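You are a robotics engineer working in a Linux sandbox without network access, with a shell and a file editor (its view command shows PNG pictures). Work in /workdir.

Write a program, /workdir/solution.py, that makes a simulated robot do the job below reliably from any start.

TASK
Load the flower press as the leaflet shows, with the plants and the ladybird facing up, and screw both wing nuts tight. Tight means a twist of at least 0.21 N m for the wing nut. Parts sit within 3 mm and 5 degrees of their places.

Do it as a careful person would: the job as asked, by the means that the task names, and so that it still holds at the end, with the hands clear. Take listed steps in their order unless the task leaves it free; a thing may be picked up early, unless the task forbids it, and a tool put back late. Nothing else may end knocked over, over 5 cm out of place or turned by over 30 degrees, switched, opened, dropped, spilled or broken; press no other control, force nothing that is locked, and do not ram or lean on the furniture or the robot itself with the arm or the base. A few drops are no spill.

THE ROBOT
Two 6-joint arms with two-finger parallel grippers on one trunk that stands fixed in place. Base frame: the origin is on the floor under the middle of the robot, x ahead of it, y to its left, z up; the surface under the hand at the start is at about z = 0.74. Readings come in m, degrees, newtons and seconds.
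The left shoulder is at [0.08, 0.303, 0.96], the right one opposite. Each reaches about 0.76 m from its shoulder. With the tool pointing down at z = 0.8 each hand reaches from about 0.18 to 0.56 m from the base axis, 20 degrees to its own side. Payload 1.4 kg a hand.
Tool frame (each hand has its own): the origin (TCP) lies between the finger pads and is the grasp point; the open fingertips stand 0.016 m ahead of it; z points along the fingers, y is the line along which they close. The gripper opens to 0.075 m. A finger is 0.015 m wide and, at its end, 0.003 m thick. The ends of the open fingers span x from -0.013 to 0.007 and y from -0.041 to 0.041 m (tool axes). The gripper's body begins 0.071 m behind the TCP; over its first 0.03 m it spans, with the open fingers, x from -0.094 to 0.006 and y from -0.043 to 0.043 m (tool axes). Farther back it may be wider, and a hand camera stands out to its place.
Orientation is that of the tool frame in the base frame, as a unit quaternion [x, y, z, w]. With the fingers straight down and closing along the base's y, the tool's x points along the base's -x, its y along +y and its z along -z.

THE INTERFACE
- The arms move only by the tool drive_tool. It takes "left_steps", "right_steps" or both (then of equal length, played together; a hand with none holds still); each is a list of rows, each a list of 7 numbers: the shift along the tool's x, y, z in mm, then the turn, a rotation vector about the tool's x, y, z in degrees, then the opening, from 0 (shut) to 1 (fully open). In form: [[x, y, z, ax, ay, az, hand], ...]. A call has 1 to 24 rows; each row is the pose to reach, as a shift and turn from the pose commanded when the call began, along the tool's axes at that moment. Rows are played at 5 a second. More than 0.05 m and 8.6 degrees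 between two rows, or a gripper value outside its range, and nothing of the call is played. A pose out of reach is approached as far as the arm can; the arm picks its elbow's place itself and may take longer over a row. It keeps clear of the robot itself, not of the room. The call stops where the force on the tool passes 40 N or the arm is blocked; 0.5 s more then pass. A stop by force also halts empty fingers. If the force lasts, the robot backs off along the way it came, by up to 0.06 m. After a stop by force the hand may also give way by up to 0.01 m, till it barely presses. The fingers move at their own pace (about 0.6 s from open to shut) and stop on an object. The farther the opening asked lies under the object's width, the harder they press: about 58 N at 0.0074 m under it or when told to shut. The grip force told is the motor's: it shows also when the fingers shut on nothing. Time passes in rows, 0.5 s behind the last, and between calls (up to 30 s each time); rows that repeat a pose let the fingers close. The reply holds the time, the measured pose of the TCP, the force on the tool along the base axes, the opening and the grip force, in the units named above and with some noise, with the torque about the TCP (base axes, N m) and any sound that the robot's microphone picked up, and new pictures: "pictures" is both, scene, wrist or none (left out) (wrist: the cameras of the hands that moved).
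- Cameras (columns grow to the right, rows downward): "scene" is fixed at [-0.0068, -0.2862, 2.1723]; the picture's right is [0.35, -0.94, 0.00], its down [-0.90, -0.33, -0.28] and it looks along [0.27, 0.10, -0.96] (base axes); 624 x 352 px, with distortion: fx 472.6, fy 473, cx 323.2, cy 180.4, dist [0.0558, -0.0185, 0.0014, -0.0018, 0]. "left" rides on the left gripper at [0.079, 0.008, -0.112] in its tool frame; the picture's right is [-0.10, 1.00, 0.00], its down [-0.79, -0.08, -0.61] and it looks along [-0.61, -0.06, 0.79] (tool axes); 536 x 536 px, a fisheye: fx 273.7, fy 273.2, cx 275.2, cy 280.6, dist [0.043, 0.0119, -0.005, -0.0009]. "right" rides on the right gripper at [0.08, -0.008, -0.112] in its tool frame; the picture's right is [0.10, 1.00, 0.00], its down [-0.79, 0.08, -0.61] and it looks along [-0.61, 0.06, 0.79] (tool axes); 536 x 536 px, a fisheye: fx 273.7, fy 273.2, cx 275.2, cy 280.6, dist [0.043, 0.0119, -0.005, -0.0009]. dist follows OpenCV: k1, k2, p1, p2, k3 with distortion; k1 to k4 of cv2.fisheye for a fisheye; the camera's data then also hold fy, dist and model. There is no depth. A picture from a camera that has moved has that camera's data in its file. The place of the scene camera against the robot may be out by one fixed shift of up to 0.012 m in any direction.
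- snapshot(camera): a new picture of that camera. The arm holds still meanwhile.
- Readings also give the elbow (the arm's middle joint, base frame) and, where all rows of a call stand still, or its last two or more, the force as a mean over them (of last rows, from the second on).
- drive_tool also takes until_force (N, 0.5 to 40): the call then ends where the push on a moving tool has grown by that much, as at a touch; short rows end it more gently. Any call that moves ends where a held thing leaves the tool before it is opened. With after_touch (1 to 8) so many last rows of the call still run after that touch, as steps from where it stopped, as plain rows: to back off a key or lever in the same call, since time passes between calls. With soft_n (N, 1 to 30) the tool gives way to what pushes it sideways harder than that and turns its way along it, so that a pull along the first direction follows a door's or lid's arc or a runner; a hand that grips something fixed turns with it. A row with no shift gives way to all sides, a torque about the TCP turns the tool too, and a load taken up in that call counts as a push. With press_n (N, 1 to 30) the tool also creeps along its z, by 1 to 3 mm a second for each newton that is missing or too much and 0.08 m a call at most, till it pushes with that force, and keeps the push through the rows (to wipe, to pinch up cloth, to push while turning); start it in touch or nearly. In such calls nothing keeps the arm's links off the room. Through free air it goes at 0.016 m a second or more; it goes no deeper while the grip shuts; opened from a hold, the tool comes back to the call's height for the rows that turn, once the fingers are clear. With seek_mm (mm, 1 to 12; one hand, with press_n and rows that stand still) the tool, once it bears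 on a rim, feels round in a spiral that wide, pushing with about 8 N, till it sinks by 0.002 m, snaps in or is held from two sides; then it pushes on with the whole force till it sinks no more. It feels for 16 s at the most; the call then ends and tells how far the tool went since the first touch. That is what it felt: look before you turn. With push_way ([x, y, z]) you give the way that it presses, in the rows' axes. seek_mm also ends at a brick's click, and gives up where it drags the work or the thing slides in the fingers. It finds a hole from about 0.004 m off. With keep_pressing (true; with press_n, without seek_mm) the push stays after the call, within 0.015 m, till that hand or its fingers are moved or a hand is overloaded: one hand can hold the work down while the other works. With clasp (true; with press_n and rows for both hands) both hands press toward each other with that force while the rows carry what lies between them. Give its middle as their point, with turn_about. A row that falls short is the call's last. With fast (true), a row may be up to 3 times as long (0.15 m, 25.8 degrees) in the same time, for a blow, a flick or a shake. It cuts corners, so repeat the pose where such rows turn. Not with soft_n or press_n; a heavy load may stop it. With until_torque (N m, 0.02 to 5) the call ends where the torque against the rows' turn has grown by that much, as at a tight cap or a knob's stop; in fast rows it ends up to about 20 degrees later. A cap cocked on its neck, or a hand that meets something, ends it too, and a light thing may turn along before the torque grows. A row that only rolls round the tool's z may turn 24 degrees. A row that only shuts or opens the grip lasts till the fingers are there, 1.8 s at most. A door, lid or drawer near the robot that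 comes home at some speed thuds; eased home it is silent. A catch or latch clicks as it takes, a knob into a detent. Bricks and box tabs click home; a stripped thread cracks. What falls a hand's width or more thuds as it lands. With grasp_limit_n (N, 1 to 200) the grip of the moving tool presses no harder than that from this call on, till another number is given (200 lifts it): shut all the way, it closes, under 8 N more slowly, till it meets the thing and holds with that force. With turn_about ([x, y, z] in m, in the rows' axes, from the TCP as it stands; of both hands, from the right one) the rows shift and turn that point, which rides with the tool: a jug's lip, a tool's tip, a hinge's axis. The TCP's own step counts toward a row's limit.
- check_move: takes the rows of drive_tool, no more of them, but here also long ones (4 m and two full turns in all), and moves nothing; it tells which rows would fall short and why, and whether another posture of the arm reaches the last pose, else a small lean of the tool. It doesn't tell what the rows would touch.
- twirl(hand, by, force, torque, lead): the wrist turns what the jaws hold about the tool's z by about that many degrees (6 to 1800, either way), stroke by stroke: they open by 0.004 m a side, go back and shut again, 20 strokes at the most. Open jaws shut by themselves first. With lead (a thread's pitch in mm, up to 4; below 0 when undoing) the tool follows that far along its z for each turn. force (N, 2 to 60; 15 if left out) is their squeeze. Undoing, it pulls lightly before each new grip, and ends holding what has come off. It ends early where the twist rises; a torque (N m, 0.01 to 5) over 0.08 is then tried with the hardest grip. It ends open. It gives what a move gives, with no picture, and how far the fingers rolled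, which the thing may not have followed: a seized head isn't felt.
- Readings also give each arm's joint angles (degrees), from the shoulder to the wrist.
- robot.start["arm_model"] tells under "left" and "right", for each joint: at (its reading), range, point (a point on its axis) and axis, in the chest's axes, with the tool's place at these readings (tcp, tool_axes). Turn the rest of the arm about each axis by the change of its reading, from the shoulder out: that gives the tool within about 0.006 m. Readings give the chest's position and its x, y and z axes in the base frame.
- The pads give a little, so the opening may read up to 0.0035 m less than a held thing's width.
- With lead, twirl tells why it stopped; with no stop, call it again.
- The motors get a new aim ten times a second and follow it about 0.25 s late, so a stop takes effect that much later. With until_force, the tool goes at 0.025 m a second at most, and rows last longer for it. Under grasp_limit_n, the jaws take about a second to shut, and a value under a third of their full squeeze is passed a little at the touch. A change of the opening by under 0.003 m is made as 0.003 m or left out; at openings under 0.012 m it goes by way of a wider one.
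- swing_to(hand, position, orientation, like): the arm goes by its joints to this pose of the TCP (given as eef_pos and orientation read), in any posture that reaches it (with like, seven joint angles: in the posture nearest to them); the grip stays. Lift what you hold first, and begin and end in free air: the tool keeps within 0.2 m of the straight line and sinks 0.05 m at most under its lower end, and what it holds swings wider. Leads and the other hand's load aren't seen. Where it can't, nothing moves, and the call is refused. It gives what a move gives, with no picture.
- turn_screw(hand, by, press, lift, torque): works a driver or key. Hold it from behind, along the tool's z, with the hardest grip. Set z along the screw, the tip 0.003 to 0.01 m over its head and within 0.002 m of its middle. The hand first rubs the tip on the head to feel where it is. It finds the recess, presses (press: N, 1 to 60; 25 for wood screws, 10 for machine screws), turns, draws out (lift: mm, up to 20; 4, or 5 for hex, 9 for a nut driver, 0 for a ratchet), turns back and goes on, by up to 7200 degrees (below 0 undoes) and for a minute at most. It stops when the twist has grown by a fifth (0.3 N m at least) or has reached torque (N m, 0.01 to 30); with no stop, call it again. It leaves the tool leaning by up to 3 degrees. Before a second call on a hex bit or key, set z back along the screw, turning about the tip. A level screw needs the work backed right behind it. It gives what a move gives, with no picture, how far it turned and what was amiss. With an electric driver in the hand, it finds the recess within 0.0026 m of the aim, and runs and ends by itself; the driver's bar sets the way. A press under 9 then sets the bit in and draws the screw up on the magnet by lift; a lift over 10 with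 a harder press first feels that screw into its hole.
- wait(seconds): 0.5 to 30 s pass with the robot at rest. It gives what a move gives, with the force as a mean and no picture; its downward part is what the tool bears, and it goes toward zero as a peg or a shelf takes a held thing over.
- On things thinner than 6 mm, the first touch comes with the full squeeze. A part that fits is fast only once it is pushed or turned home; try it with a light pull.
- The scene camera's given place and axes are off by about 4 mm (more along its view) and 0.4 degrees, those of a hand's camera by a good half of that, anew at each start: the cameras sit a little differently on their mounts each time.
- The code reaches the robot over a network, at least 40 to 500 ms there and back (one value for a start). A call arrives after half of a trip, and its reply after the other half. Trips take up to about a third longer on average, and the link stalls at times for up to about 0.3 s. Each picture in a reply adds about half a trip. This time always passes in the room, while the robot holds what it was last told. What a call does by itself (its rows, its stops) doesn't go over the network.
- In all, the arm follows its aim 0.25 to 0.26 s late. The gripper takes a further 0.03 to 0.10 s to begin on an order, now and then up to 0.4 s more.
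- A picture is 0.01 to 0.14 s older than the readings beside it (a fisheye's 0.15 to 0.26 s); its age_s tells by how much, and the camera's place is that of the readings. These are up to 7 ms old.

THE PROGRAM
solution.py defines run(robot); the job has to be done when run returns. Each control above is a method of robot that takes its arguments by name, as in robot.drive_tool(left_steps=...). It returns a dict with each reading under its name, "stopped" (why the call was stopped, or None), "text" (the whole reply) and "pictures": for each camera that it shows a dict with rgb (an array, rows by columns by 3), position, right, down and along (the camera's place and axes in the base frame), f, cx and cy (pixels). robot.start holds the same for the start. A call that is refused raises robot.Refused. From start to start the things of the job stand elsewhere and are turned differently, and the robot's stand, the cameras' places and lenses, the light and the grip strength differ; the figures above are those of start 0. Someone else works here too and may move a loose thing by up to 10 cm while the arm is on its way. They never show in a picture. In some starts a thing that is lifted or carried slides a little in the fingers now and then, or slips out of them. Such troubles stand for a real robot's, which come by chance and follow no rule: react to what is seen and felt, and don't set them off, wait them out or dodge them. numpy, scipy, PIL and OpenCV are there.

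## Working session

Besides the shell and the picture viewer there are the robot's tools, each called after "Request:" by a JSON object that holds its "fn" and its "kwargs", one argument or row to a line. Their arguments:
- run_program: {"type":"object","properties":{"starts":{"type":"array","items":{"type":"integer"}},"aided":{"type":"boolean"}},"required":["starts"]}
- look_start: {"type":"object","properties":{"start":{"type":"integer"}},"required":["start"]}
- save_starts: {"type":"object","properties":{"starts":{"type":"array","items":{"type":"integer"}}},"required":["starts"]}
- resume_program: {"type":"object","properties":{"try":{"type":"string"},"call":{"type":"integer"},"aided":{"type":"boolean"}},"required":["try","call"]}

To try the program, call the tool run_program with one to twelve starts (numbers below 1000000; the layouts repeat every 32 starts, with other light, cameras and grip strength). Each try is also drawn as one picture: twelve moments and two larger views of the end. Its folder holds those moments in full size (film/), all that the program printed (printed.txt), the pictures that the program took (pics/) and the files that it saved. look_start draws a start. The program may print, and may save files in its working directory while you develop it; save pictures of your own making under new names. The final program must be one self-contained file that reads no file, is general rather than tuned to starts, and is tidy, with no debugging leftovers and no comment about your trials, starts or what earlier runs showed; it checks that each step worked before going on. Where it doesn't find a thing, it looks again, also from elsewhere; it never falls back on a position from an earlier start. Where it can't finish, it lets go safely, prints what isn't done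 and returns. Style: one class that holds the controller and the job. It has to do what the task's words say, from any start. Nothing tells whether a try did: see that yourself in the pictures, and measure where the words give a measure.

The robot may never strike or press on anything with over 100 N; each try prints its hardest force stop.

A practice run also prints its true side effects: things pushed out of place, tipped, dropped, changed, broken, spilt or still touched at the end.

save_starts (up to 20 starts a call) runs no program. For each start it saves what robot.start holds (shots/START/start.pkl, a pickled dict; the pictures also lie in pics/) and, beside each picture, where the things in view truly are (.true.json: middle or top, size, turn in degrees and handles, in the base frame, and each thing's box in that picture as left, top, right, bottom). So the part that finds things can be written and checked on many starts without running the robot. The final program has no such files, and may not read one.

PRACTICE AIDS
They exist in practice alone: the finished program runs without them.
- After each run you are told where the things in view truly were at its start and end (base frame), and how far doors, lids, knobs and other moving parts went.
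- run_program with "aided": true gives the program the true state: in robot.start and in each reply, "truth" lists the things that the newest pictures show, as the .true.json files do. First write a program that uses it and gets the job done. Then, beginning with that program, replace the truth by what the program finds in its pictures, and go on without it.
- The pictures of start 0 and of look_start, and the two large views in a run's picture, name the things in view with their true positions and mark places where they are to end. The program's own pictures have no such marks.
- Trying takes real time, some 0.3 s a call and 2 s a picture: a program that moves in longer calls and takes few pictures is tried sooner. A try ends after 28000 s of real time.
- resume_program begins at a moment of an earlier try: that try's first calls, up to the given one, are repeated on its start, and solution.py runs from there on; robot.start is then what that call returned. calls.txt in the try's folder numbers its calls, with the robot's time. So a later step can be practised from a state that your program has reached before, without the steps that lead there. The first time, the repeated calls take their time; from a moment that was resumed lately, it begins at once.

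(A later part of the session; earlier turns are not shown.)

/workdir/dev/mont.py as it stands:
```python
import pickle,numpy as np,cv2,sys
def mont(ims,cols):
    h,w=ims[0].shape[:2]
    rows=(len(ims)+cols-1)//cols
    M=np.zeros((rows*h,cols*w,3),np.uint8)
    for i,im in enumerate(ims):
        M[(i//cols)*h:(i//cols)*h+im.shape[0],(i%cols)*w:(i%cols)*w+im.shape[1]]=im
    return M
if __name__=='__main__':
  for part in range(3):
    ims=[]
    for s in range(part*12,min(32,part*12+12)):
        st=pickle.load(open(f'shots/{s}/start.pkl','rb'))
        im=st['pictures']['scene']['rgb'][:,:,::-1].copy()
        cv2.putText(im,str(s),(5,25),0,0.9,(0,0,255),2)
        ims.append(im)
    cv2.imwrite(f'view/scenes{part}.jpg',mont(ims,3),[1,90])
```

```bash
cd /workdir && cat src/f_nuts.py src/g_screw.py; cat dev/dbg.py dev/sh.py dev/sub.py dev/build.py dev/truth.py dev/lay.py; cat solution.py; ls runs; cat runs/026_start0/solution.py runs/027_start0/solution.py
```

```text
    # ------------------------------------------------------------ finding nuts

    def spot_nuts(self):
        """Updates the list of loose nuts from the newest picture."""
        view = self.view
        eye = view.camera[:3, 3]
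        for nut in self.nuts:
            T = inverse(view.camera) @ nut.pose
            points = transform(T, NUT_POINTS)
            shown = not is_hidden(view, project(view, points)).any() and 0 < points[:, 2].min() < 0.3
            nut.seen = False if shown else None
            if shown and points[:, 2].min() < 0.17:
                nut.fit = fit_nut(view, T, pose_doubt(4, 0.0015), (8, 5, 3))
                if nut.fit.match > 0.65 and nut.fit.score > 0.75:
                    nut.pose, nut.seen, nut.sure, nut.misses = view.camera @ nut.fit.pose, True, True, 0
        for spot in brass_spots(view, TABLE):
            known = [nut for nut in self.nuts if np.linalg.norm(transform(nut.pose, NUT_MIDDLE) - spot) < 0.018]
            if any(nut.seen for nut in known):
                continue
            fit = lying_nut(view, spot)
            T = view.camera @ fit.pose
            if fit.match < 0.45 or fit.score < 0.6 or fit.seen.mean() < 0.9:
                continue
            nut = known[0] if known else SimpleNamespace(kind="nut", eye=eye, sure=False)
            self.nuts += [] if known else [nut]
            nut.pose, nut.fit, nut.seen, nut.misses = T, fit, True, 0
            nut.sure = nut.sure or np.linalg.norm(eye - nut.eye) > 0.05 or np.linalg.norm(eye - spot) < 0.2
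        for nut in self.nuts:
            nut.misses += nut.seen is False
        self.nuts = [nut for nut in self.nuts if nut.misses < (2 if nut.sure else 1)]

    def measure_held_nut(self):
        """Measures how the nut in the hand lies before the camera, and hides what it covers."""
        nut = self.held
        fits = [fit_nut(self.view, nut.in_camera @ shift(z=WING_GRIP) @ pose(rot("x", swing)) @ shift(z=-WING_GRIP),
                        pose_doubt([10, 4, 4], 0.002)) for swing in (0, -20, 20)]
        nut.fit = max(fits, key=lambda fit: fit.match + 0.5 * fit.score)
        nut.seen = nut.fit.match > 0.4 and nut.fit.score > 0.55
        if nut.seen:
            nut.in_camera = nut.fit.pose
        for part in NUT_PARTS:
            hide(self.view, transform(nut.in_camera, part), 2)

    # ------------------------------------------------------------ handling nuts

    @staticmethod
    def nut_grip(T, flip, lean):
        """The tool pose that pinches the wing tips of a nut at T, leaning about the line between them."""
        R = rot("z", heading(T) + 90 + flip) @ rot("y", lean) @ DOWN
        point = transform(T, [0, 0, WING_GRIP])
        tips = np.array([(x, 0, FINGERTIP) for x in (0.001, -0.008)]) @ R.T
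        floor = transform(T, NUT_POINTS)[:, 2].min()
        for depth in np.arange(0.008, 0, -0.0005):
            position = point - R @ [-0.0035 - 0.25 * depth, 0, FINGERTIP - depth]
            if position[2] + tips[:, 2].min() > floor:
                break
        return pose(R, position)

    def can_reach(self, T, opening, boxes):
        """Whether the hand can come down to T and work there."""
        return (self.margin(T) > 4 and self.margin(shift(z=0.02) @ T) > 1
                and self.clearance(shift(z=0.002) @ T, opening, boxes) > 0)

    def free_spots(self, boxes):
        """Places among the parts, so surely on the table, that have room round them, the roomiest first."""
        hull = cv2.convexHull(np.float32(self.footprints))
        spots = np.array([(x, y, TABLE) for x in np.arange(0.24, 0.56, 0.02) for y in np.arange(-0.6, 0, 0.02)
                          if cv2.pointPolygonTest(hull, (x, y), True) > 0.015])
        room = np.min([box_distance(box, spots) for box in boxes], axis=0)
        merit = np.minimum(room, 0.07) - 0.3 * abs(np.hypot(*(spots - ARM_FOOT)[:, :2].T) - 0.36)
        chosen = []
        for k in np.argsort(-merit):
            if room[k] > 0.03 and all(np.linalg.norm(spots[k] - other) > 0.045 for other in chosen):
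                chosen.append(spots[k])
        return chosen[:8]

    def plan_righting(self, T, boxes, spots):
        """A grip on a nut at T and a pose to let go at, from which it settles with its wings up."""
        side = np.sign(np.cross(T[:3, 2], [0, 0, 1]) @ T[:3, 0])
        tipped = tilt(T)
        for left, lean, flip in itertools.product((10, 20, 28), (-40, 30, -35, 25, -45, -30, 20, -25), (0, 180)):
            grasp = self.nut_grip(T, flip, lean)
            if grasp[:2, 2] @ T[:2, 2] > 0 or not self.can_reach(grasp, NUT_OPENING, boxes):
                continue
            wings = rot("z", heading(T))
            righted = wings @ rot("x", side * min(tipped - left, 90 - left)) @ wings.T @ T[:3, :3]
            options = []
            for spot, turn in itertools.product(spots, range(0, 360, 20)):
                R = rot("z", turn) @ righted
                place = pose(R, spot - [0, 0, (NUT_POINTS @ R[2]).min()]) @ inverse(T) @ grasp
                if self.margin(place) > 10 and self.can_reach(place, NUT_OPENING, boxes):
                    options.append((abs(self.joints_for(place) - self.joints_for(grasp)).sum(), place))
                if len(options) > 12:
                    break
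            if options:
                return SimpleNamespace(flip=flip, lean=lean, place=min(options, key=lambda option: option[0])[1])
        return None

    def plan_transfer(self, T, boxes, spots):
        """A grip on a nut at T and a pose that sets it down, lying as before, where it is easy to handle."""
        middle = transform(T, NUT_MIDDLE)
        floor = transform(T, NUT_POINTS)[:, 2].min()
        for lean, flip in itertools.product((0, -10, 10, -20, 20, -30, 30, -40), (0, 180)):
            grasp = self.nut_grip(T, flip, lean)
            if not self.can_reach(grasp, NUT_OPENING, boxes):
                continue
            for spot, turn in itertools.product(spots[:4], range(0, 360, 30)):
                carry = pose(rot("z", turn), spot) @ shift(-middle[0], -middle[1], -floor)
                if (self.margin(carry @ grasp) > 8 and self.can_reach(carry @ grasp, NUT_OPENING, boxes)
                        and (tilt(T) < 20 or self.plan_righting(carry @ T, boxes, spots[:3]))):
                    return SimpleNamespace(flip=flip, lean=lean, place=carry @ grasp)
        return None

    def pick_nut(self, nut, flip, lean):
        """Pinches a nut by its wing tips and lifts it; tells whether it is in the hand."""
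        planned = nut.pose
        above = self.raised(self.nut_grip(planned, flip, lean), 0.025)
        self.travel(above, grip=NUT_OPENING / FULL_OPENING)
        self.look(search=True)
        if nut.seen and nut.pose[:2, 0] @ planned[:2, 0] < 0:
            nut.pose = nut.pose @ pose(rot("z", 180))
        if not nut.seen or np.linalg.norm(untwist(inverse(planned) @ nut.pose) / np.repeat([0.4, 0.012], 3)) > 1:
            return False
        grasp = self.nut_grip(nut.pose, flip, lean)
        if self.margin(grasp) < 1:
            return False
        self.lower_onto(grasp)
        nut.in_camera = inverse(self.camera()) @ nut.pose @ pose(rot("z", flip))
        if abs(self.set_grip(0, NUT_SQUEEZE, 7) - WING_SPAN) > 0.005:
            self.set_grip(NUT_OPENING)
            self.move(above, step=0.01)
            return False
        self.held = nut
        self.nuts = [other for other in self.nuts if other is not nut]
        self.move(self.raised(self.tool(), 0.02), step=0.006)
        self.look()
        return True

    def holds_nut(self):
        return abs(self.reply["right_width"] - WING_SPAN) < 0.005

    def let_go(self, opening):
        self.set_grip(opening)
        self.held = None
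        self.move(self.raised(self.tool(), 0.03), step=0.008, rest=4)

    def put_nut_down(self, place):
        """Sets the held nut down so that it just touches the table, and lets go."""
        if self.travel(self.raised(place, 0.02)) and self.holds_nut():
            self.look()
            lowest = transform(place @ self.mount() @ self.held.in_camera, NUT_POINTS)[:, 2].min()
            self.lower_onto(shift(z=TABLE - lowest) @ place, 0.005)
        self.let_go(NUT_OPENING)

    def take_nut(self):
        """Gets a nut into the hand with its wings up, first standing it up on the table if it lies."""
        near = None
        for _ in range(20):
            nuts = self.search(lambda: [nut for nut in self.nuts if nut.sure and not nut.misses], near)
            if not nuts:
                raise RuntimeError("a wing nut can't be found")
            here = self.tool()[:3, 3]
            nut = min(nuts, key=lambda nut: 10 * (tilt(nut.pose) > 20) + np.linalg.norm(nut.pose[:3, 3] - here))
            boxes, upright, near = self.obstacles(nut), tilt(nut.pose) < 20, nut.pose[:2, 3]
            grasps = {flip: self.nut_grip(nut.pose, flip, SCREW_LEAN) for flip in (0, 180)}
            flips = [flip for flip in grasps if upright and self.can_reach(grasps[flip], NUT_OPENING, boxes)]
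            if flips:
                if self.pick_nut(nut, max(flips, key=lambda flip: self.margin(grasps[flip])), SCREW_LEAN):
                    return nut
                continue
            spots = self.free_spots(boxes)
            plan = not upright and self.plan_righting(nut.pose, boxes, spots) or self.plan_transfer(nut.pose, boxes, spots)
            if not plan:
                raise RuntimeError("a wing nut can't be got at")
            if self.pick_nut(nut, plan.flip, plan.lean):
                self.put_nut_down(plan.place)
                near = self.tool()[:2, 3]
                self.look(search=True)
        raise RuntimeError("a wing nut couldn't be stood up")

    # ------------------------------------------------------------ screwing

    def on_bolt(self, side, height):
        """The pose of a nut with its foot so high over a bolt's top and its wings where a stroke begins."""
        point = transform(self.slab_pose(self.base), [side * HOLE_X, 0, BOLT_TOP + height])
        return pose(rot("z", bearing(point) + 5), point)

    def bear_down(self, T, start, end):
        """Changes the force with which the hand presses down at T."""
        self.follow([self.joints_for(T)] * 3, rest=1, press=np.linspace(start, end, 4)[1:])

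    def turn_nut(self, nut, by, force, step=7.9, **options):
        """Turns the gripped nut clockwise about its axis while pressing it down; returns how far it went."""
        start = self.tool()
        in_nut = inverse(nut.pose) @ start
        angles = np.linspace(0, by, int(np.ceil(by / step)) + 1)[1:]
        self.bear_down(start, 0, force)
        self.follow([self.joints_for(nut.pose @ pose(rot("z", -angle)) @ in_nut) for angle in angles],
                    rest=0, press=force, **options)
        turned = wrap(heading(start) - heading(self.tool()) - 90) + 90
        nut.pose = nut.pose @ pose(rot("z", -turned))
        self.bear_down(nut.pose @ in_nut, force * (not self.reply["stopped"]), 0)
        return turned
import sys,pickle,os;sys.path.insert(0,'/workdir/dev')
from press import *
import press
np.set_printoptions(precision=2,suppress=True,linewidth=190,floatmode='fixed',sign=' ')
_f=None
def say(*a):
    global _f
    _f=_f or open('log.txt','w')
    print(*a,file=_f,flush=True)
def show(T): return '(%.1f %.1f %.1f | h%.2f rx%.2f ry%.2f)'%(*(T[:3,3]*1e3),heading(T),np.degrees(np.arcsin(T[2,1])),-np.degrees(np.arcsin(T[2,0])))
def shown(T): return '(%.1f %.1f %.1f | h%.1f tilt %.1f roll %.1f)'%(*(T[:3,3]*1e3),heading(T),tilt(T),np.degrees(np.arcsin(T[2,0])))
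def draw(view,rgb,fits,scale=2):
    im=cv2.resize(np.asarray(rgb)[:,:,::-1],None,fx=scale,fy=scale,interpolation=cv2.INTER_CUBIC).copy()
    cs,_=cv2.findContours(cv2.resize(view.hidden,None,fx=scale,fy=scale,interpolation=0),cv2.RETR_LIST,1);cv2.drawContours(im,cs,-1,(255,0,255),1)
    for f in fits:
        for u,g,s in zip(project(view,transform(f.pose,f.edges[:,:3])),f.good,f.seen):
            if s: cv2.circle(im,tuple(np.round((u+.5)*scale-.5).astype(int)),1,(0,255,0) if g else (0,0,255),-1)
    return im
TRACE={'pick_nut','put_nut_down','plan_transfer','sight_press','load_sheet','slide_way','slide_sheet','sits_on_press','pick_sheet','thread_sheet'}
class Dbg(FlowerPress):
    n=0;calls=0;verbose=True
    def take_reply(s,r):
        super().take_reply(r);s.calls+=1
        if s.verbose or r['stopped']: say('  call',s.calls,'t',r['time'],'tool',show(s.tool()@pose(DOWN)),'w',r['right_width'],r['right_grip_force'],'F',r['right_contact_force'],r['right_ft_torque'][2],r['stopped'] or '',[l for l in r['text'].split('\n') if 'sound' in l or 'heard' in l] or '')
    def study(s,search):
        pre={k:v for k,v in s.__dict__.items() if k not in('robot','view')}
        os.makedirs('d',exist_ok=True);s.n+=1
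        pickle.dump(pre,open(f'd/{s.n}.pkl','wb'))
        for b in s.slabs: b.fit=None
        super().study(search)
        L=s.slabs+[n for n in s.nuts if search and n.seen]+([s.held] if s.held is not None else [])
        fits=[b.fit for b in L if getattr(b,'fit',None) is not None]
        fits+=[f.sheet for f in fits if hasattr(f,'sheet')]
        cv2.imwrite(f'd/{s.n}.jpg',draw(s.view,s.reply['pictures']['right']['rgb'],fits))
        if s.held is not None and s.held.kind=='nut': say('   in tool',shown(pose(DOWN)@s.mount()@s.held.in_camera),'world',shown(s.camera()@s.held.in_camera))
        say('PIC',s.n,'call',s.calls,' '.join('%s:%s%s'%(b.kind,b.seen,'(%.2f,%.0f)'%(b.fit.score,getattr(b.fit,'surprise',100*getattr(b.fit,'match',-.01))) if getattr(b,'fit',None) is not None else '') for b in L))
    def __getattribute__(s,n):
        f=object.__getattribute__(s,n)
        if n in TRACE:
            def g(*a,**k):
                say('>',n,s.calls,*[getattr(x,'kind',x if isinstance(x,(str,int,float)) else '') for x in a]);r=f(*a,**k)
                say('<',n,s.calls,r if not isinstance(r,SimpleNamespace) else {k:(show(v) if isinstance(v,np.ndarray) and v.shape==(4,4) else v) for k,v in r.__dict__.items()});return r
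            return g
        return f
    def report(s):
        for b in s.nuts: say('    nut',shown(b.pose),b.sure,b.misses)
        for b in s.slabs: say('   ',b.kind,show(s.slab_pose(b)))
        say('   off',s.state[OFFSET],'sag',s.state[SAG],'play',s.state[PLAY],'\n   mount',s.state[MOUNT]*[57.3,57.3,57.3,1e3,1e3,1e3],'+-',np.sqrt(np.diag(s.covariance))[MOUNT]*[57.3,57.3,57.3,1e3,1e3,1e3],'h %.1f'%(s.state[HEIGHT]*1e3),'lag',s.lag[0],s.lag[1])
def flat(x,y,z,yaw,pitch=0,roll=0): return pose(rot('z',yaw)@rot('y',pitch)@rot('x',roll)@DOWN,(x,y,z))
def load(run,i,cls=FlowerPress,study=True,search=False):
    p=cls.__new__(cls);p.__dict__.update(pickle.load(open(f'/workdir/runs/{run}/d/{i}.pkl','rb')))
    if study: FlowerPress.study(p,search)
    return p
def plan(p,T,z,size,pitch):
    xs,ys=(np.arange(-s/2,s/2,pitch) for s in size)
    P=transform(T,np.dstack([*np.meshgrid(xs,-ys),np.full((len(ys),len(xs)),z)]))
    return sample(np.ascontiguousarray(p.reply['pictures']['right']['rgb'][:,:,::-1]),project(p.view,transform(inverse(p.view.camera),P)),cv2.INTER_CUBIC)
def restore(robot,path):
    p=Dbg(robot) if 'right' in (robot.start.get('pictures') or {}) else Dbg.__new__(Dbg)
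    p.__dict__.update(pickle.load(open(path,'rb')));p.robot=robot
    return p
def dump(p,name='end.pkl'):
    pickle.dump({k:v for k,v in p.__dict__.items() if k not in('robot','view')},open(name,'wb'))
def left_to(robot,point,bearing,dist=.09,z=.805,up=1):
    zz=np.array([np.cos(np.radians(bearing)),np.sin(np.radians(bearing)),0.]);zz=zz*np.cos(.2)+[0,0,-np.sin(.2)]
    y=np.array([0,0,up*1.]);y-=zz*(y@zz);y/=np.linalg.norm(y);x=np.cross(y,zz)
    q=Rotation.from_matrix(np.array([x,y,zz]).T).as_quat();P=np.array([*point[:2],z])-dist*zz*[1,1,0]
    r=robot.swing_to(hand='left',position=[*map(float,P+[0,0,.06])],orientation=[*map(float,q)])
    return robot.swing_to(hand='left',position=[*map(float,P)],orientation=[*map(float,q)])
_k=[0]
def side(robot,point,tag=''):
    pic=robot.snapshot(camera='left')['pictures']['left'];_k[0]+=1
    C=pose(np.array([pic['right'],pic['down'],pic['along']]).T,pic['position'])
    v=SimpleNamespace(focal=np.array([pic['f'],pic['fy']]),centre=np.array([pic['cx'],pic['cy']]),dist=np.array(pic['dist']))
    d=np.array(point)-C[:3,3];d[2]=0;d/=np.linalg.norm(d);r=np.cross(d,[0,0,1])
    a,b=np.meshgrid(np.arange(-180,180)*2e-4,np.arange(180,-180,-1)*2e-4)
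    P=np.array(point)+a[...,None]*r+b[...,None]*[0,0,1]
    im=sample(np.ascontiguousarray(pic['rgb'][:,:,::-1]),project(v,transform(inverse(C),P)),cv2.INTER_CUBIC)
    cv2.putText(im,'%d %s'%(_k[0],tag),(4,16),0,.5,(0,255,255),1);cv2.imwrite('side%02d.png'%_k[0],im);cv2.imwrite('sidefull.png',pic['rgb'][:,:,::-1])
def true_nuts(reply,base=[None]):
    L=reply.get('truth') or []
    for t in L:
        if t['name']=='flower press base': base[0]=t
    out=[]
    if base[0] is None: return out
    b=base[0];B=pose(rot('z',b['yaw']),(*b['centre'][:2],TABLE))
    for t in L:
        if t['name']=='wing nut':
            c=np.array(t['centre']);bolts=transform(B,[(-HOLE_X,0,BOLT_TOP),(HOLE_X,0,BOLT_TOP)]);k=np.linalg.norm(bolts-c,axis=1).argmin()
            if np.linalg.norm(bolts[k]-c)<.06: out.append('TRUE dxy %s foot %.0f top %.0f yaw %s tilt %s base %s %s'%((c-bolts[k])[:2]*1e3,1e3*(t['foot_top_z'][0]-.785),1e3*(t['foot_top_z'][1]-.785),t['yaw'],t.get('tilt'),b['centre'][:2],b['yaw']))
    return out
def loads(p):
    q=p.joints;c=backward(p.command);r=p.reply;T=forward(q)
    def fn(x):
        U=forward(x);return np.r_[U[:3,3],Rotation.from_matrix(U[:3,:3]@T[:3,:3].T).as_rotvec()]
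    J=jacobian(fn,q,1e-4)[1]*57.2958
    F=r.get('right_mean force') or r['right_contact_force']
    return '     d %s tau %s F %s M %s'%(c-q if c is not None else None,-J.T@np.r_[F,r['right_ft_torque']],np.array(F),np.array(r['right_ft_torque']))
def resumed(robot,run,i,search=True):
    p=restore(robot,f'/workdir/runs/{run}/d/{i}.pkl');p.robot=robot;p.n-=1
    for k,v in dict(facing=0).items(): p.__dict__.setdefault(k,v)
    p.study(search);return p
import sys,cv2,pickle,numpy as np
sys.path.insert(0,'/workdir/dev')
from mont import mont
# sh.py RUN 1,2,3 [cols] [crop x0,y0,x1,y1] [scale] [raw]
run=sys.argv[1];idx=sys.argv[2].split(',');cols=int(sys.argv[3]) if len(sys.argv)>3 else 2
c=[int(x) for x in sys.argv[4].split(',')] if len(sys.argv)>4 else [0,0,536,400]
sc=float(sys.argv[5]) if len(sys.argv)>5 else 1
ims=[]
for i in idx:
    if 'raw' in sys.argv:
        import press
        im=np.ascontiguousarray(pickle.load(open(f'/workdir/runs/{run}/d/{i}.pkl','rb'))['reply']['pictures']['right']['rgb'][c[1]:c[3],c[0]:c[2],::-1]);im=cv2.resize(im,None,fx=sc,fy=sc,interpolation=cv2.INTER_CUBIC)
    else:
        im=cv2.imread(f'/workdir/runs/{run}/d/{i}.jpg')[2*c[1]:2*c[3],2*c[0]:2*c[2]];im=cv2.resize(im,None,fx=sc/2,fy=sc/2,interpolation=cv2.INTER_AREA if sc<2 else cv2.INTER_CUBIC)
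    cv2.putText(im,i,(4,16),0,.6,(0,255,255),2);ims.append(im)
cv2.imwrite('/workdir/view/a.jpg',mont(ims,cols),[1,92])
def sub(f,a,b):
    f='/workdir/src/'+[n for n in __import__('os').listdir('/workdir/src') if n.startswith(f+'_')][0]
    s=open(f).read();assert s.count(a)==1,(f,s.count(a),a);open(f,'w').write(s.replace(a,b))
def between(f,a,b,new):
    f='/workdir/src/'+[n for n in __import__('os').listdir('/workdir/src') if n.startswith(f+'_')][0]
    s=open(f).read();i=s.index(a);j=s.index(b,i) if b else len(s);open(f,'w').write(s[:i]+new+s[j:])
import glob,sys
src=''.join(open(f).read() for f in sorted(glob.glob('/workdir/src/[a-z]_*.py')))
open('/workdir/dev/press.py','w').write(src)
if 'final' in sys.argv: open('/workdir/solution.py','w').write(src)
import json
def things(s):
    th={}
    for c in ['scene','right','left']:
        for t in json.load(open(f'/workdir/shots/{s%32}/pics/000_{c}.true.json'))['things']:
            th[(t['name'],tuple(t['centre']))]=t
    return list(th.values())
import sys;sys.path.insert(0,'/workdir/dev')
from press import *
from truth import things
from mont import mont
ims=[]
for s in range(32):
    im=np.full((230,290,3),255,np.uint8)
    px=lambda P:np.round(np.c_[(0.22-P[:,1])*310,(0.78-P[:,0])*310+10]).astype(np.int32)
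    for r in (.3,.5): cv2.circle(im,tuple(px(ARM_FOOT[None])[0].tolist()),int(r*310),(200,200,200),1)
    for t in things(s):
        T=pose(rot('z',t['yaw']),t['centre']);a,b=t['size'][0]/2,t['size'][1]/2
        c={'flower press base':(0,0,200),'wing nut':(0,150,200)}.get(t['name'],(0,150,0) if t['size'][0]==.165 else (120,120,120))
        cv2.polylines(im,[px(transform(T,[(a,b,0),(a,-b,0),(-a,-b,0),(-a,b,0)]))],True,c,2 if c!=(120,120,120) else 1)
        if t['name']=='flower press base':
            r=sorted(np.hypot(*(transform(T,[(-HOLE_X,0,0),(HOLE_X,0,0)])-ARM_FOOT)[:,:2].T))
    cv2.putText(im,'%d  %.2f %.2f'%(s,*r),(4,14),0,.45,(0,0,0),1);cv2.rectangle(im,(0,0),(289,229),(0,0,0));ims.append(im)
cv2.imwrite('/workdir/view/a.jpg',mont(ims,6),[1,90])
import sys;sys.path.insert(0,'/workdir/dev')
from dbg import *
import traceback,time
def run(robot):
    p=restore(robot,'/workdir/runs/027_start0/s11.pkl')
    p.verbose=False;t0=time.time()
    try:
        nut=p.held;start=p.tool();in_nut=inverse(nut.pose)@start;a=0;last=0
        for f,n in ((15,5),(24,5),(33,6)):
            at=lambda a: nut.pose@pose(rot('z',-a))@in_nut
            p.bear_down(at(a),last,f);last=f
            say('F',f,loads(p))
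            for k in range(n):
                a+=1.5
                p.follow([p.joints_for(at(a))],rest=3,press=f,picture=k%2==0)
                say('%.1f %.1f'%(a,heading(start)-heading(p.tool())),loads(p),p.reply['stopped'] or '',*[t[t.index('yaw'):] for t in true_nuts(p.reply)],[l for l in p.reply['text'].split('\n') if 'ound' in l] or '')
        p.bear_down(at(a-3),last,0);p.set_grip(.044)
        p.move(shift(z=.03)@p.tool());say(loads(p))
        T=p.command@shift(z=-.01)
        r=robot.swing_to(hand='right',position=[*map(float,T[:3,3])],orientation=[*map(float,Rotation.from_matrix(T[:3,:3]).as_quat())]);p.take_reply(r);p.command=T;say(loads(p),r['time'],[l for l in r['text'].split('\n') if not l.startswith(('left','right','chest'))])
        for d in (.02,-.02,.02,-.02): p.move(shift(d,d,d)@p.tool()@pose(rot('z',d*200)),learn=False);say(loads(p))
        say(p.lag)
    except Exception:
        say(traceback.format_exc());print(traceback.format_exc()[-300:])
    dump(p);print(p.stack,p.calls,p.n)
002_start1
004_start0
005_start0
006_start0
006_start28
006_start3
007_start0
008_start0
009_start0
010_start0
011_start0
012_start0
012_start3
013_start0
014_start0
015_start0
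016_start0
017_start0
017_start9
018_start0
019_start0
020_start0
021_start0
022_start0
023_start0
024_start0
025_start0
026_start0
027_start0
028_start0
import sys;sys.path.insert(0,'/workdir/dev')
from dbg import *
import traceback,time
class X(Dbg):
    log=False
    def play(s,*a,**k):
        r=super().play(*a,**k)
        if s.log: say('  c',s.calls,show(s.tool()@pose(DOWN)),s.reply['stopped'] or '','\n'+loads(s))
        return r
def run(robot):
    p=resumed(robot,'022_start0',54);p.__class__=X
    p.verbose=False;p.facing=-1
    try:
        p.watch(.42,-.28,.2,40);p.watch(.38,-.24,.2,-20)
        nut=p.take_nut()
        def target(h): return p.on_bolt(-1,h)@inverse(p.mount()@nut.in_camera)
        def rep(): say('nut-bolt',((p.camera()@nut.in_camera)[:3,3]-p.on_bolt(-1,0)[:3,3])*1e3,*true_nuts(p.reply))
        p.travel(target(.02));p.look();rep()
        p.reach(target(.003),.0006,.002,2,step=.003);p.look();rep()
        p.move(target(-.002),step=.001,learn=False);p.log=True
        p.bear_down(target(-.0025),0,5);p.bear_down(target(-.0025),5,0);p.look();rep()
        dump(p,'mid.pkl');say('MID',p.calls)
        nut.pose=pose(rot('z',heading(p.camera()@nut.in_camera)),(p.camera()@nut.in_camera)[:3,3])
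        for f in (10,15,20):
            say('turned',p.turn_nut(nut,60,f));p.look();rep()
        p.log=False
        p.move(shift(z=.007)@p.tool(),step=.002);p.look();rep();say(shown(inverse(p.measure(p.base,True).pose)@nut.in_camera))
        p.move(nut.pose@inverse(p.mount()@nut.in_camera),step=.002);p.look();rep()
    except Exception:
        say(traceback.format_exc());print(traceback.format_exc()[-300:])
    dump(p);print(p.stack,p.calls,p.n)
import sys;sys.path.insert(0,'/workdir/dev')
from dbg import *
import traceback,time
class X(Dbg):
    log=False
    def play(s,*a,**k):
        r=super().play(*a,**k)
        if s.log and ('until_torque' in k or s.log>1): say('  c',s.calls,show(s.tool()@pose(DOWN)),s.reply['stopped'] or '','\n'+loads(s))
        return r
def run(robot):
    p=restore(robot,'/workdir/runs/026_start0/end.pkl');p.__class__=X
    p.verbose=False;p.log=1;t0=time.time()
    try:
        nut=p.held
        def rep(): say('nut-bolt',((p.camera()@nut.in_camera)[:3,3]-p.on_bolt(-1,0)[:3,3])*1e3,*true_nuts(p.reply))
        for k in range(16):
            p.set_grip(.044,rows=3)
            start=p.nut_grip(nut.pose,0,SCREW_LEAN)
            back=wrap(heading(p.on_bolt(-1,0))-heading(nut.pose)-90)+90
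            back=180*round(back/180)
            p.move(*[p.nut_grip(nut.pose@pose(rot('z',a)),0,SCREW_LEAN) for a in np.linspace(0,back,7)[1:]],step=.0125)
            nut.pose=nut.pose@pose(rot('z',back));nut.in_camera=inverse(p.camera())@nut.pose
            p.place_slab(p.base,p.slab_pose(p.base),.002,2)
            p.look();rep()
            W=p.camera()@nut.in_camera;nut.pose=pose(rot('z',heading(W)),W[:3,3])
            e=untwist(inverse(p.nut_grip(nut.pose,0,SCREW_LEAN))@p.tool());say('   miss',e*[57,57,57,1e3,1e3,1e3])
            if np.linalg.norm(e[3:])>.002: p.reach(p.nut_grip(nut.pose,0,SCREW_LEAN),tries=2)
            w=p.set_grip(0,60,4)
            by=wrap(heading(nut.pose)-heading(p.on_bolt(-1,0)),180)+180
            dump(p,'s%d.pkl'%k);say('STROKE',k,'call',p.calls,'w',w,p.reply['right_grip_force'],'by',by,'t',p.reply['time'],time.time()-t0)
            turned=p.turn_nut(nut,by,15,until_torque=.2);say('turned',turned)
            if turned<by-15: break
        p.log=2
        p.look();rep()
        p.set_grip(.044)
        p.move(shift(z=.02)@p.tool());p.move(shift(z=.02)@p.tool());p.move(shift(z=-.01)@p.tool());p.look()
    except Exception:
        say(traceback.format_exc());print(traceback.format_exc()[-300:])
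    dump(p);print(p.stack,p.calls,p.n)
```

```bash
cd /workdir && python dev/lay.py && cat runs/028_start0/log.txt | cut -c1-260 | head -40; cat runs/027_start0/log.txt | cut -c1-220 | grep -v '^     d' | head -50
```

```text
F 15      d [ 0.06  2.67  1.59 -0.69  0.42 -0.17] tau [ 0.20  2.91  2.28  0.11  0.02 -0.00] F [ 1.40 -0.50 10.20] M [ 0.17  0.02 -0.04]
1.5 0.9      d [-0.00  1.55  2.17 -1.20 -0.33  0.83] tau [ 0.19  3.26  3.13  0.45 -0.09  0.20] F [ 3.72 -0.95 10.90] M [ 0.16  0.23  0.12]  yaw 11.0 tilt 0 base [0.412, -0.291] 168.0 
3.0 1.6      d [ 0.01  2.06  1.52 -1.59 -0.33  1.66] tau [-0.09  3.13  2.58  0.31 -0.10  0.25] F [ 1.74 -0.28 10.40] M [ 0.04 -0.10  0.19]  yaw 10.0 tilt 0 base [0.412, -0.291] 168.0 
4.5 3.9      d [-0.11  1.57  2.09 -1.24 -0.28  0.82] tau [ 0.15  3.11  2.94  0.39 -0.08  0.23] F [ 3.31 -0.97 10.58] M [ 0.17  0.21  0.16]  yaw 8.0 tilt 0 base [0.411, -0.293] 166.0 
6.0 4.8      d [ 0.06  2.70  0.92 -1.61 -0.35  1.49] tau [-0.11  2.76  1.12 -0.58 -0.10  0.12] F [-2.46 -0.45 11.10] M [ 0.04 -0.25  0.21]  yaw 7.0 tilt 0 base [0.411, -0.294] 166.0 
7.5 6.5      d [-0.01  1.62  2.05 -1.32 -0.40  1.23] tau [ 0.16  3.22  2.86  0.38 -0.16  0.26] F [ 2.61 -1.16 10.87] M [ 0.13  0.05  0.19]  yaw 5.0 tilt 0 base [0.41, -0.295] 165.0 
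F 24      d [-0.13  5.06  2.55 -2.46 -0.15  0.77] tau [-0.26  6.26  2.91 -1.11  0.11  0.02] F [-4.10  0.10 24.80] M [ 0.21 -0.43  0.19]
9.0 7.7      d [-0.03  3.40  2.73 -0.94 -0.15  1.32] tau [-0.11  5.36  4.27  0.19  0.04  0.21] F [ 2.64 -0.17 19.32] M [ 0.19  0.13  0.18]  yaw 4.0 tilt 0 base [0.41, -0.295] 164.0 
10.5 9.2      d [-0.13  5.26  2.12 -1.92 -0.15  1.39] tau [-0.12  6.08  3.16 -0.79  0.00  0.16] F [-2.94 -0.69 23.60] M [ 0.24 -0.39  0.28]  yaw 3.0 tilt 0 base [0.41, -0.295] 164.0 
12.0 10.5      d [-0.30  3.38  2.69 -0.81 -0.07  1.56] tau [-0.18  5.08  4.03  0.22  0.09  0.21] F [  2.33   0.11  18.22] M [ 0.18  0.07  0.17]  yaw 2.0 tilt 0 base [0.41, -0.296] 163.0 
13.5 12.1      d [-0.05  5.07  2.31 -2.03  0.51  1.70] tau [-0.22  5.91  3.03 -0.78  0.03  0.21] F [-3.05 -0.52 23.01] M [ 0.24 -0.40  0.33]  yaw 1.0 tilt 0 base [0.41, -0.296] 163.0 
15.0 13.8      d [ 0.05  3.19  2.90 -0.93  0.31  1.36] tau [ 0.06  4.98  4.03  0.28  0.01  0.29] F [ 2.59 -0.98 17.71] M [ 0.29  0.07  0.24]  yaw -1.0 tilt 0 base [0.41, -0.297] 163.0 
F 33      d [ 0.14  5.64  3.16 -0.93  0.75  0.85] tau [-0.18  6.80  3.84 -0.63  0.19  0.05] F [-2.10  0.10 26.00] M [ 0.30 -0.44  0.13]
16.5 15.1      d [-0.04  4.60  3.76 -1.39  0.77  1.55] tau [-0.13  6.70  4.87  0.01  0.03  0.25] F [ 1.62 -0.37 24.72] M [ 0.23 -0.05  0.25]  yaw -1.0 tilt 0 base [0.41, -0.297] 162.0 
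18.0 16.6      d [ 0.04  4.59  2.76 -1.42  1.51  1.48] tau [-0.12  6.15  4.27 -0.10  0.01  0.30] F [ 0.70 -0.68 22.85] M [ 0.25 -0.10  0.32]  yaw -3.0 tilt 0 base [0.41, -0.297] 162.0 
19.5 17.7      d [ 0.04  4.52  3.04 -1.65  1.52  1.92] tau [-0.14  6.41  4.37  0.02  0.02  0.31] F [ 0.13 -0.55 23.18] M [ 0.25 -0.35  0.30]  yaw -4.0 tilt 0 base [0.41, -0.297] 162.0 
21.0 19.3      d [-0.06  4.55  2.95 -1.44  1.78  1.79] tau [-0.23  6.33  4.44  0.07  0.10  0.35] F [ 0.61 -0.36 22.99] M [ 0.29 -0.26  0.34]  yaw -6.0 tilt 0 base [0.41, -0.297] 162.0 
22.5 20.7      d [-0.02  4.51  2.98 -1.44  1.84  1.94] tau [-0.12  6.40  4.32  0.02  0.04  0.33] F [-0.11 -0.72 23.25] M [ 0.28 -0.38  0.32]  yaw -7.0 tilt 0 base [0.41, -0.297] 161.0 
24.0 22.1      d [ 0.02  4.40  3.22 -1.63  1.92  2.01] tau [-0.18  5.99  3.73 -0.21  0.03  0.31] F [-1.16 -0.62 22.29] M [ 0.24 -0.39  0.34]  yaw -8.0 tilt 0 base [0.41, -0.298] 161.0 
     d [-0.01 -0.75 -0.56  0.22  0.19 -0.09] tau [-0.13 -0.47 -0.38 -0.00  0.03  0.04] F [-0.11  0.32 -1.74] M [-0.03 -0.01  0.04]
     d [-0.40 -1.22 -0.69  0.81  0.15 -0.45] tau [ 0.11 -0.34 -0.37 -0.06 -0.03 -0.03] F [-0.40 -0.30 -1.20] M [ 0.02 -0.03 -0.03] 988.5 ['time: 988.5']
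     d [ 0.41  0.97 -0.61  0.46  0.65  0.82] tau [ 0.10 -0.31 -1.07 -0.71  0.00 -0.10] F [-2.99 -0.65 -0.14] M [ 0.06 -0.03  0.01]
     d [-0.20 -1.14  0.65 -0.62 -0.67 -0.26] tau [-0.12  0.20  1.07  0.80  0.02  0.10] F [ 3.20  0.67 -0.71] M [-0.07 -0.01 -0.04]
     d [ 0.51  0.86 -0.50  0.21  0.62  0.75] tau [ 0.18 -0.35 -1.22 -0.79 -0.06 -0.09] F [-3.38 -0.97 -0.22] M [ 0.05 -0.05  0.03]
     d [-0.46 -1.32  0.96 -0.92 -0.82 -0.31] tau [-0.09  0.21  1.08  0.76  0.01  0.09] F [ 3.27  0.52 -0.48] M [-0.06  0.05 -0.04]
[[-0.39 -1.23 -0.78 -0.77 -0.64 -0.46]
 [ 0.34  1.09  0.58  0.32  0.94  0.46]]
   in tool (-1.1 3.9 -21.6 | h-90.7 tilt 16.3 roll -1.0) world (365.7 -269.0 782.9 | h15.9 tilt 1.6 roll -0.6)
PIC 66 call 261 base:True(0.98,1) nut:True(0.99,77)
nut-bolt [ 0.07 -1.01 -2.12] TRUE dxy [ 0.26 -0.30] foot -3 top 15 yaw -166.0 tilt 0 base [0.424, -0.283] 167.0
   miss [ 0.47  0.21 -0.53 -3.34 -3.71 -1.10]
STROKE 0 call 263 w 0.0316 57.8 by 184.89519086357583 t 636.3 14.384243965148926
  c 266 (363.8 -262.9 800.8 | h-78.37 rx-0.75 ry-14.83)  
turned 184.5618366946834
   in tool (-1.2 1.4 -19.7 | h-90.8 tilt 17.1 roll 0.0) world (365.2 -270.2 783.2 | h11.0 tilt 2.2 roll -0.3)
PIC 67 call 271 base:True(0.98,1) nut:True(0.98,75)
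nut-bolt [ 0.32 -1.86 -1.76] TRUE dxy [-0.49  0.86] foot -3 top 15 yaw 10.0 tilt 0 base [0.423, -0.283] 168.0
   miss [-0.27  0.07 -0.76 -3.33 -1.44  0.90]
STROKE 1 call 274 w 0.0316 58.5 by 180.07454402471484 t 665.7 53.829877853393555
  c 277 (363.7 -261.3 802.9 | h-78.34 rx0.05 ry-13.87)  
turned 179.29895373910034
   in tool (-0.2 1.4 -20.9 | h-91.5 tilt 16.3 roll 0.2) world (364.5 -270.7 782.7 | h10.8 tilt 1.2 roll 0.0)
PIC 68 call 282 base:True(0.98,1) nut:True(1.00,75)
nut-bolt [ 0.23 -1.99 -2.30] TRUE dxy [ 0.26 -0.30] foot -4 top 14 yaw -170.0 tilt 0 base [0.422, -0.284] 167.0
   miss [-0.14 -0.06 -1.46 -2.34 -1.44 -0.31]
STROKE 2 call 284 w 0.0316 58.1 by 179.92118758063998 t 692.6 91.86299991607666
  c 286 (362.2 -262.2 801.0 | h-77.69 rx-0.62 ry-13.62)  
turned 178.4020957353432
   in tool (-0.3 2.9 -22.1 | h-90.4 tilt 16.5 roll -0.3) world (362.6 -271.4 782.0 | h12.6 tilt 1.5 roll -0.2)
PIC 69 call 291 base:True(0.98,2) nut:True(0.95,77)
nut-bolt [ 0.08 -1.67 -3.03] TRUE dxy [ 0.51  0.86] foot -4 top 14 yaw 11.0 tilt 0 base [0.42, -0.285] 168.0
   miss [ 0.09  0.05 -0.38 -2.49 -2.85 -1.50]
STROKE 3 call 294 w 0.0316 58.2 by 181.86347402687497 t 720.6 129.21777057647705
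  c 297 (360.8 -263.6 800.8 | h-78.93 rx-0.07 ry-14.04)  
turned 180.92619034973103
   in tool (0.3 1.8 -20.8 | h-91.3 tilt 16.0 roll -0.1) world (362.4 -271.7 781.5 | h10.6 tilt 1.2 roll -0.4)
PIC 70 call 302 base:True(0.98,1) nut:True(0.98,79)
nut-bolt [ 0.11 -1.65 -3.47] TRUE dxy [-0.74 -0.30] foot -5 top 13 yaw -171.0 tilt 0 base [0.42, -0.285] 167.0
   miss [-0.27  0.09 -1.23 -1.86 -1.95 -0.19]
STROKE 4 call 306 w 0.0316 58.2 by 179.93530047627056 t 751.5 169.29695963859558
  c 309 (360.4 -263.5 800.1 | h-78.28 rx-0.15 ry-14.34)  
turned 179.1476126121201
   in tool (0.5 1.9 -20.8 | h-91.8 tilt 16.0 roll -0.2) world (362.3 -271.8 781.1 | h10.4 tilt 1.3 roll -0.3)
PIC 71 call 314 base:True(0.98,1) nut:True(0.95,80)
nut-bolt [ 0.24 -1.63 -3.88] TRUE dxy [ 0.26  0.70] foot -5 top 13 yaw 10.0 tilt 0 base [0.42, -0.286] 167.0
   miss [-0.14  0.23 -1.69 -1.77 -1.92 -0.20]
STROKE 5 call 316 w 0.0316 58.1 by 179.7273271114335 t 779.1 207.89006853103638
  c 318 (359.5 -263.6 798.5 | h-78.13 rx-0.58 ry-13.62)  
turned 178.3232689371281
   in tool (0.0 2.8 -20.6 | h-91.1 tilt 16.0 roll -0.4) world (361.4 -272.9 780.7 | h11.4 tilt 1.3 roll -0.4)
PIC 72 call 323 base:True(0.98,1) nut:True(0.97,78)
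nut-bolt [ 0.37 -2.02 -4.33] TRUE dxy [-0.74 -0.30] foot -6 top 12 yaw -170.0 tilt 0 base [0.419, -0.286] 167.0
   miss [-0.03  0.18 -1.00 -2.22 -2.80 -0.05]
STROKE 6 call 327 w 0.0316 57.7 by 180.8455059464656 t 808.7 240.61078023910522
  c 329 (358.4 -263.9 799.1 | h-77.66 rx-0.89 ry-14.03)  
turned 178.95440899743414
   in tool (0.2 3.6 -20.0 | h-90.9 tilt 16.3 roll 0.4) world (358.8 -274.5 780.2 | h11.7 tilt 1.4 roll 0.2)
```

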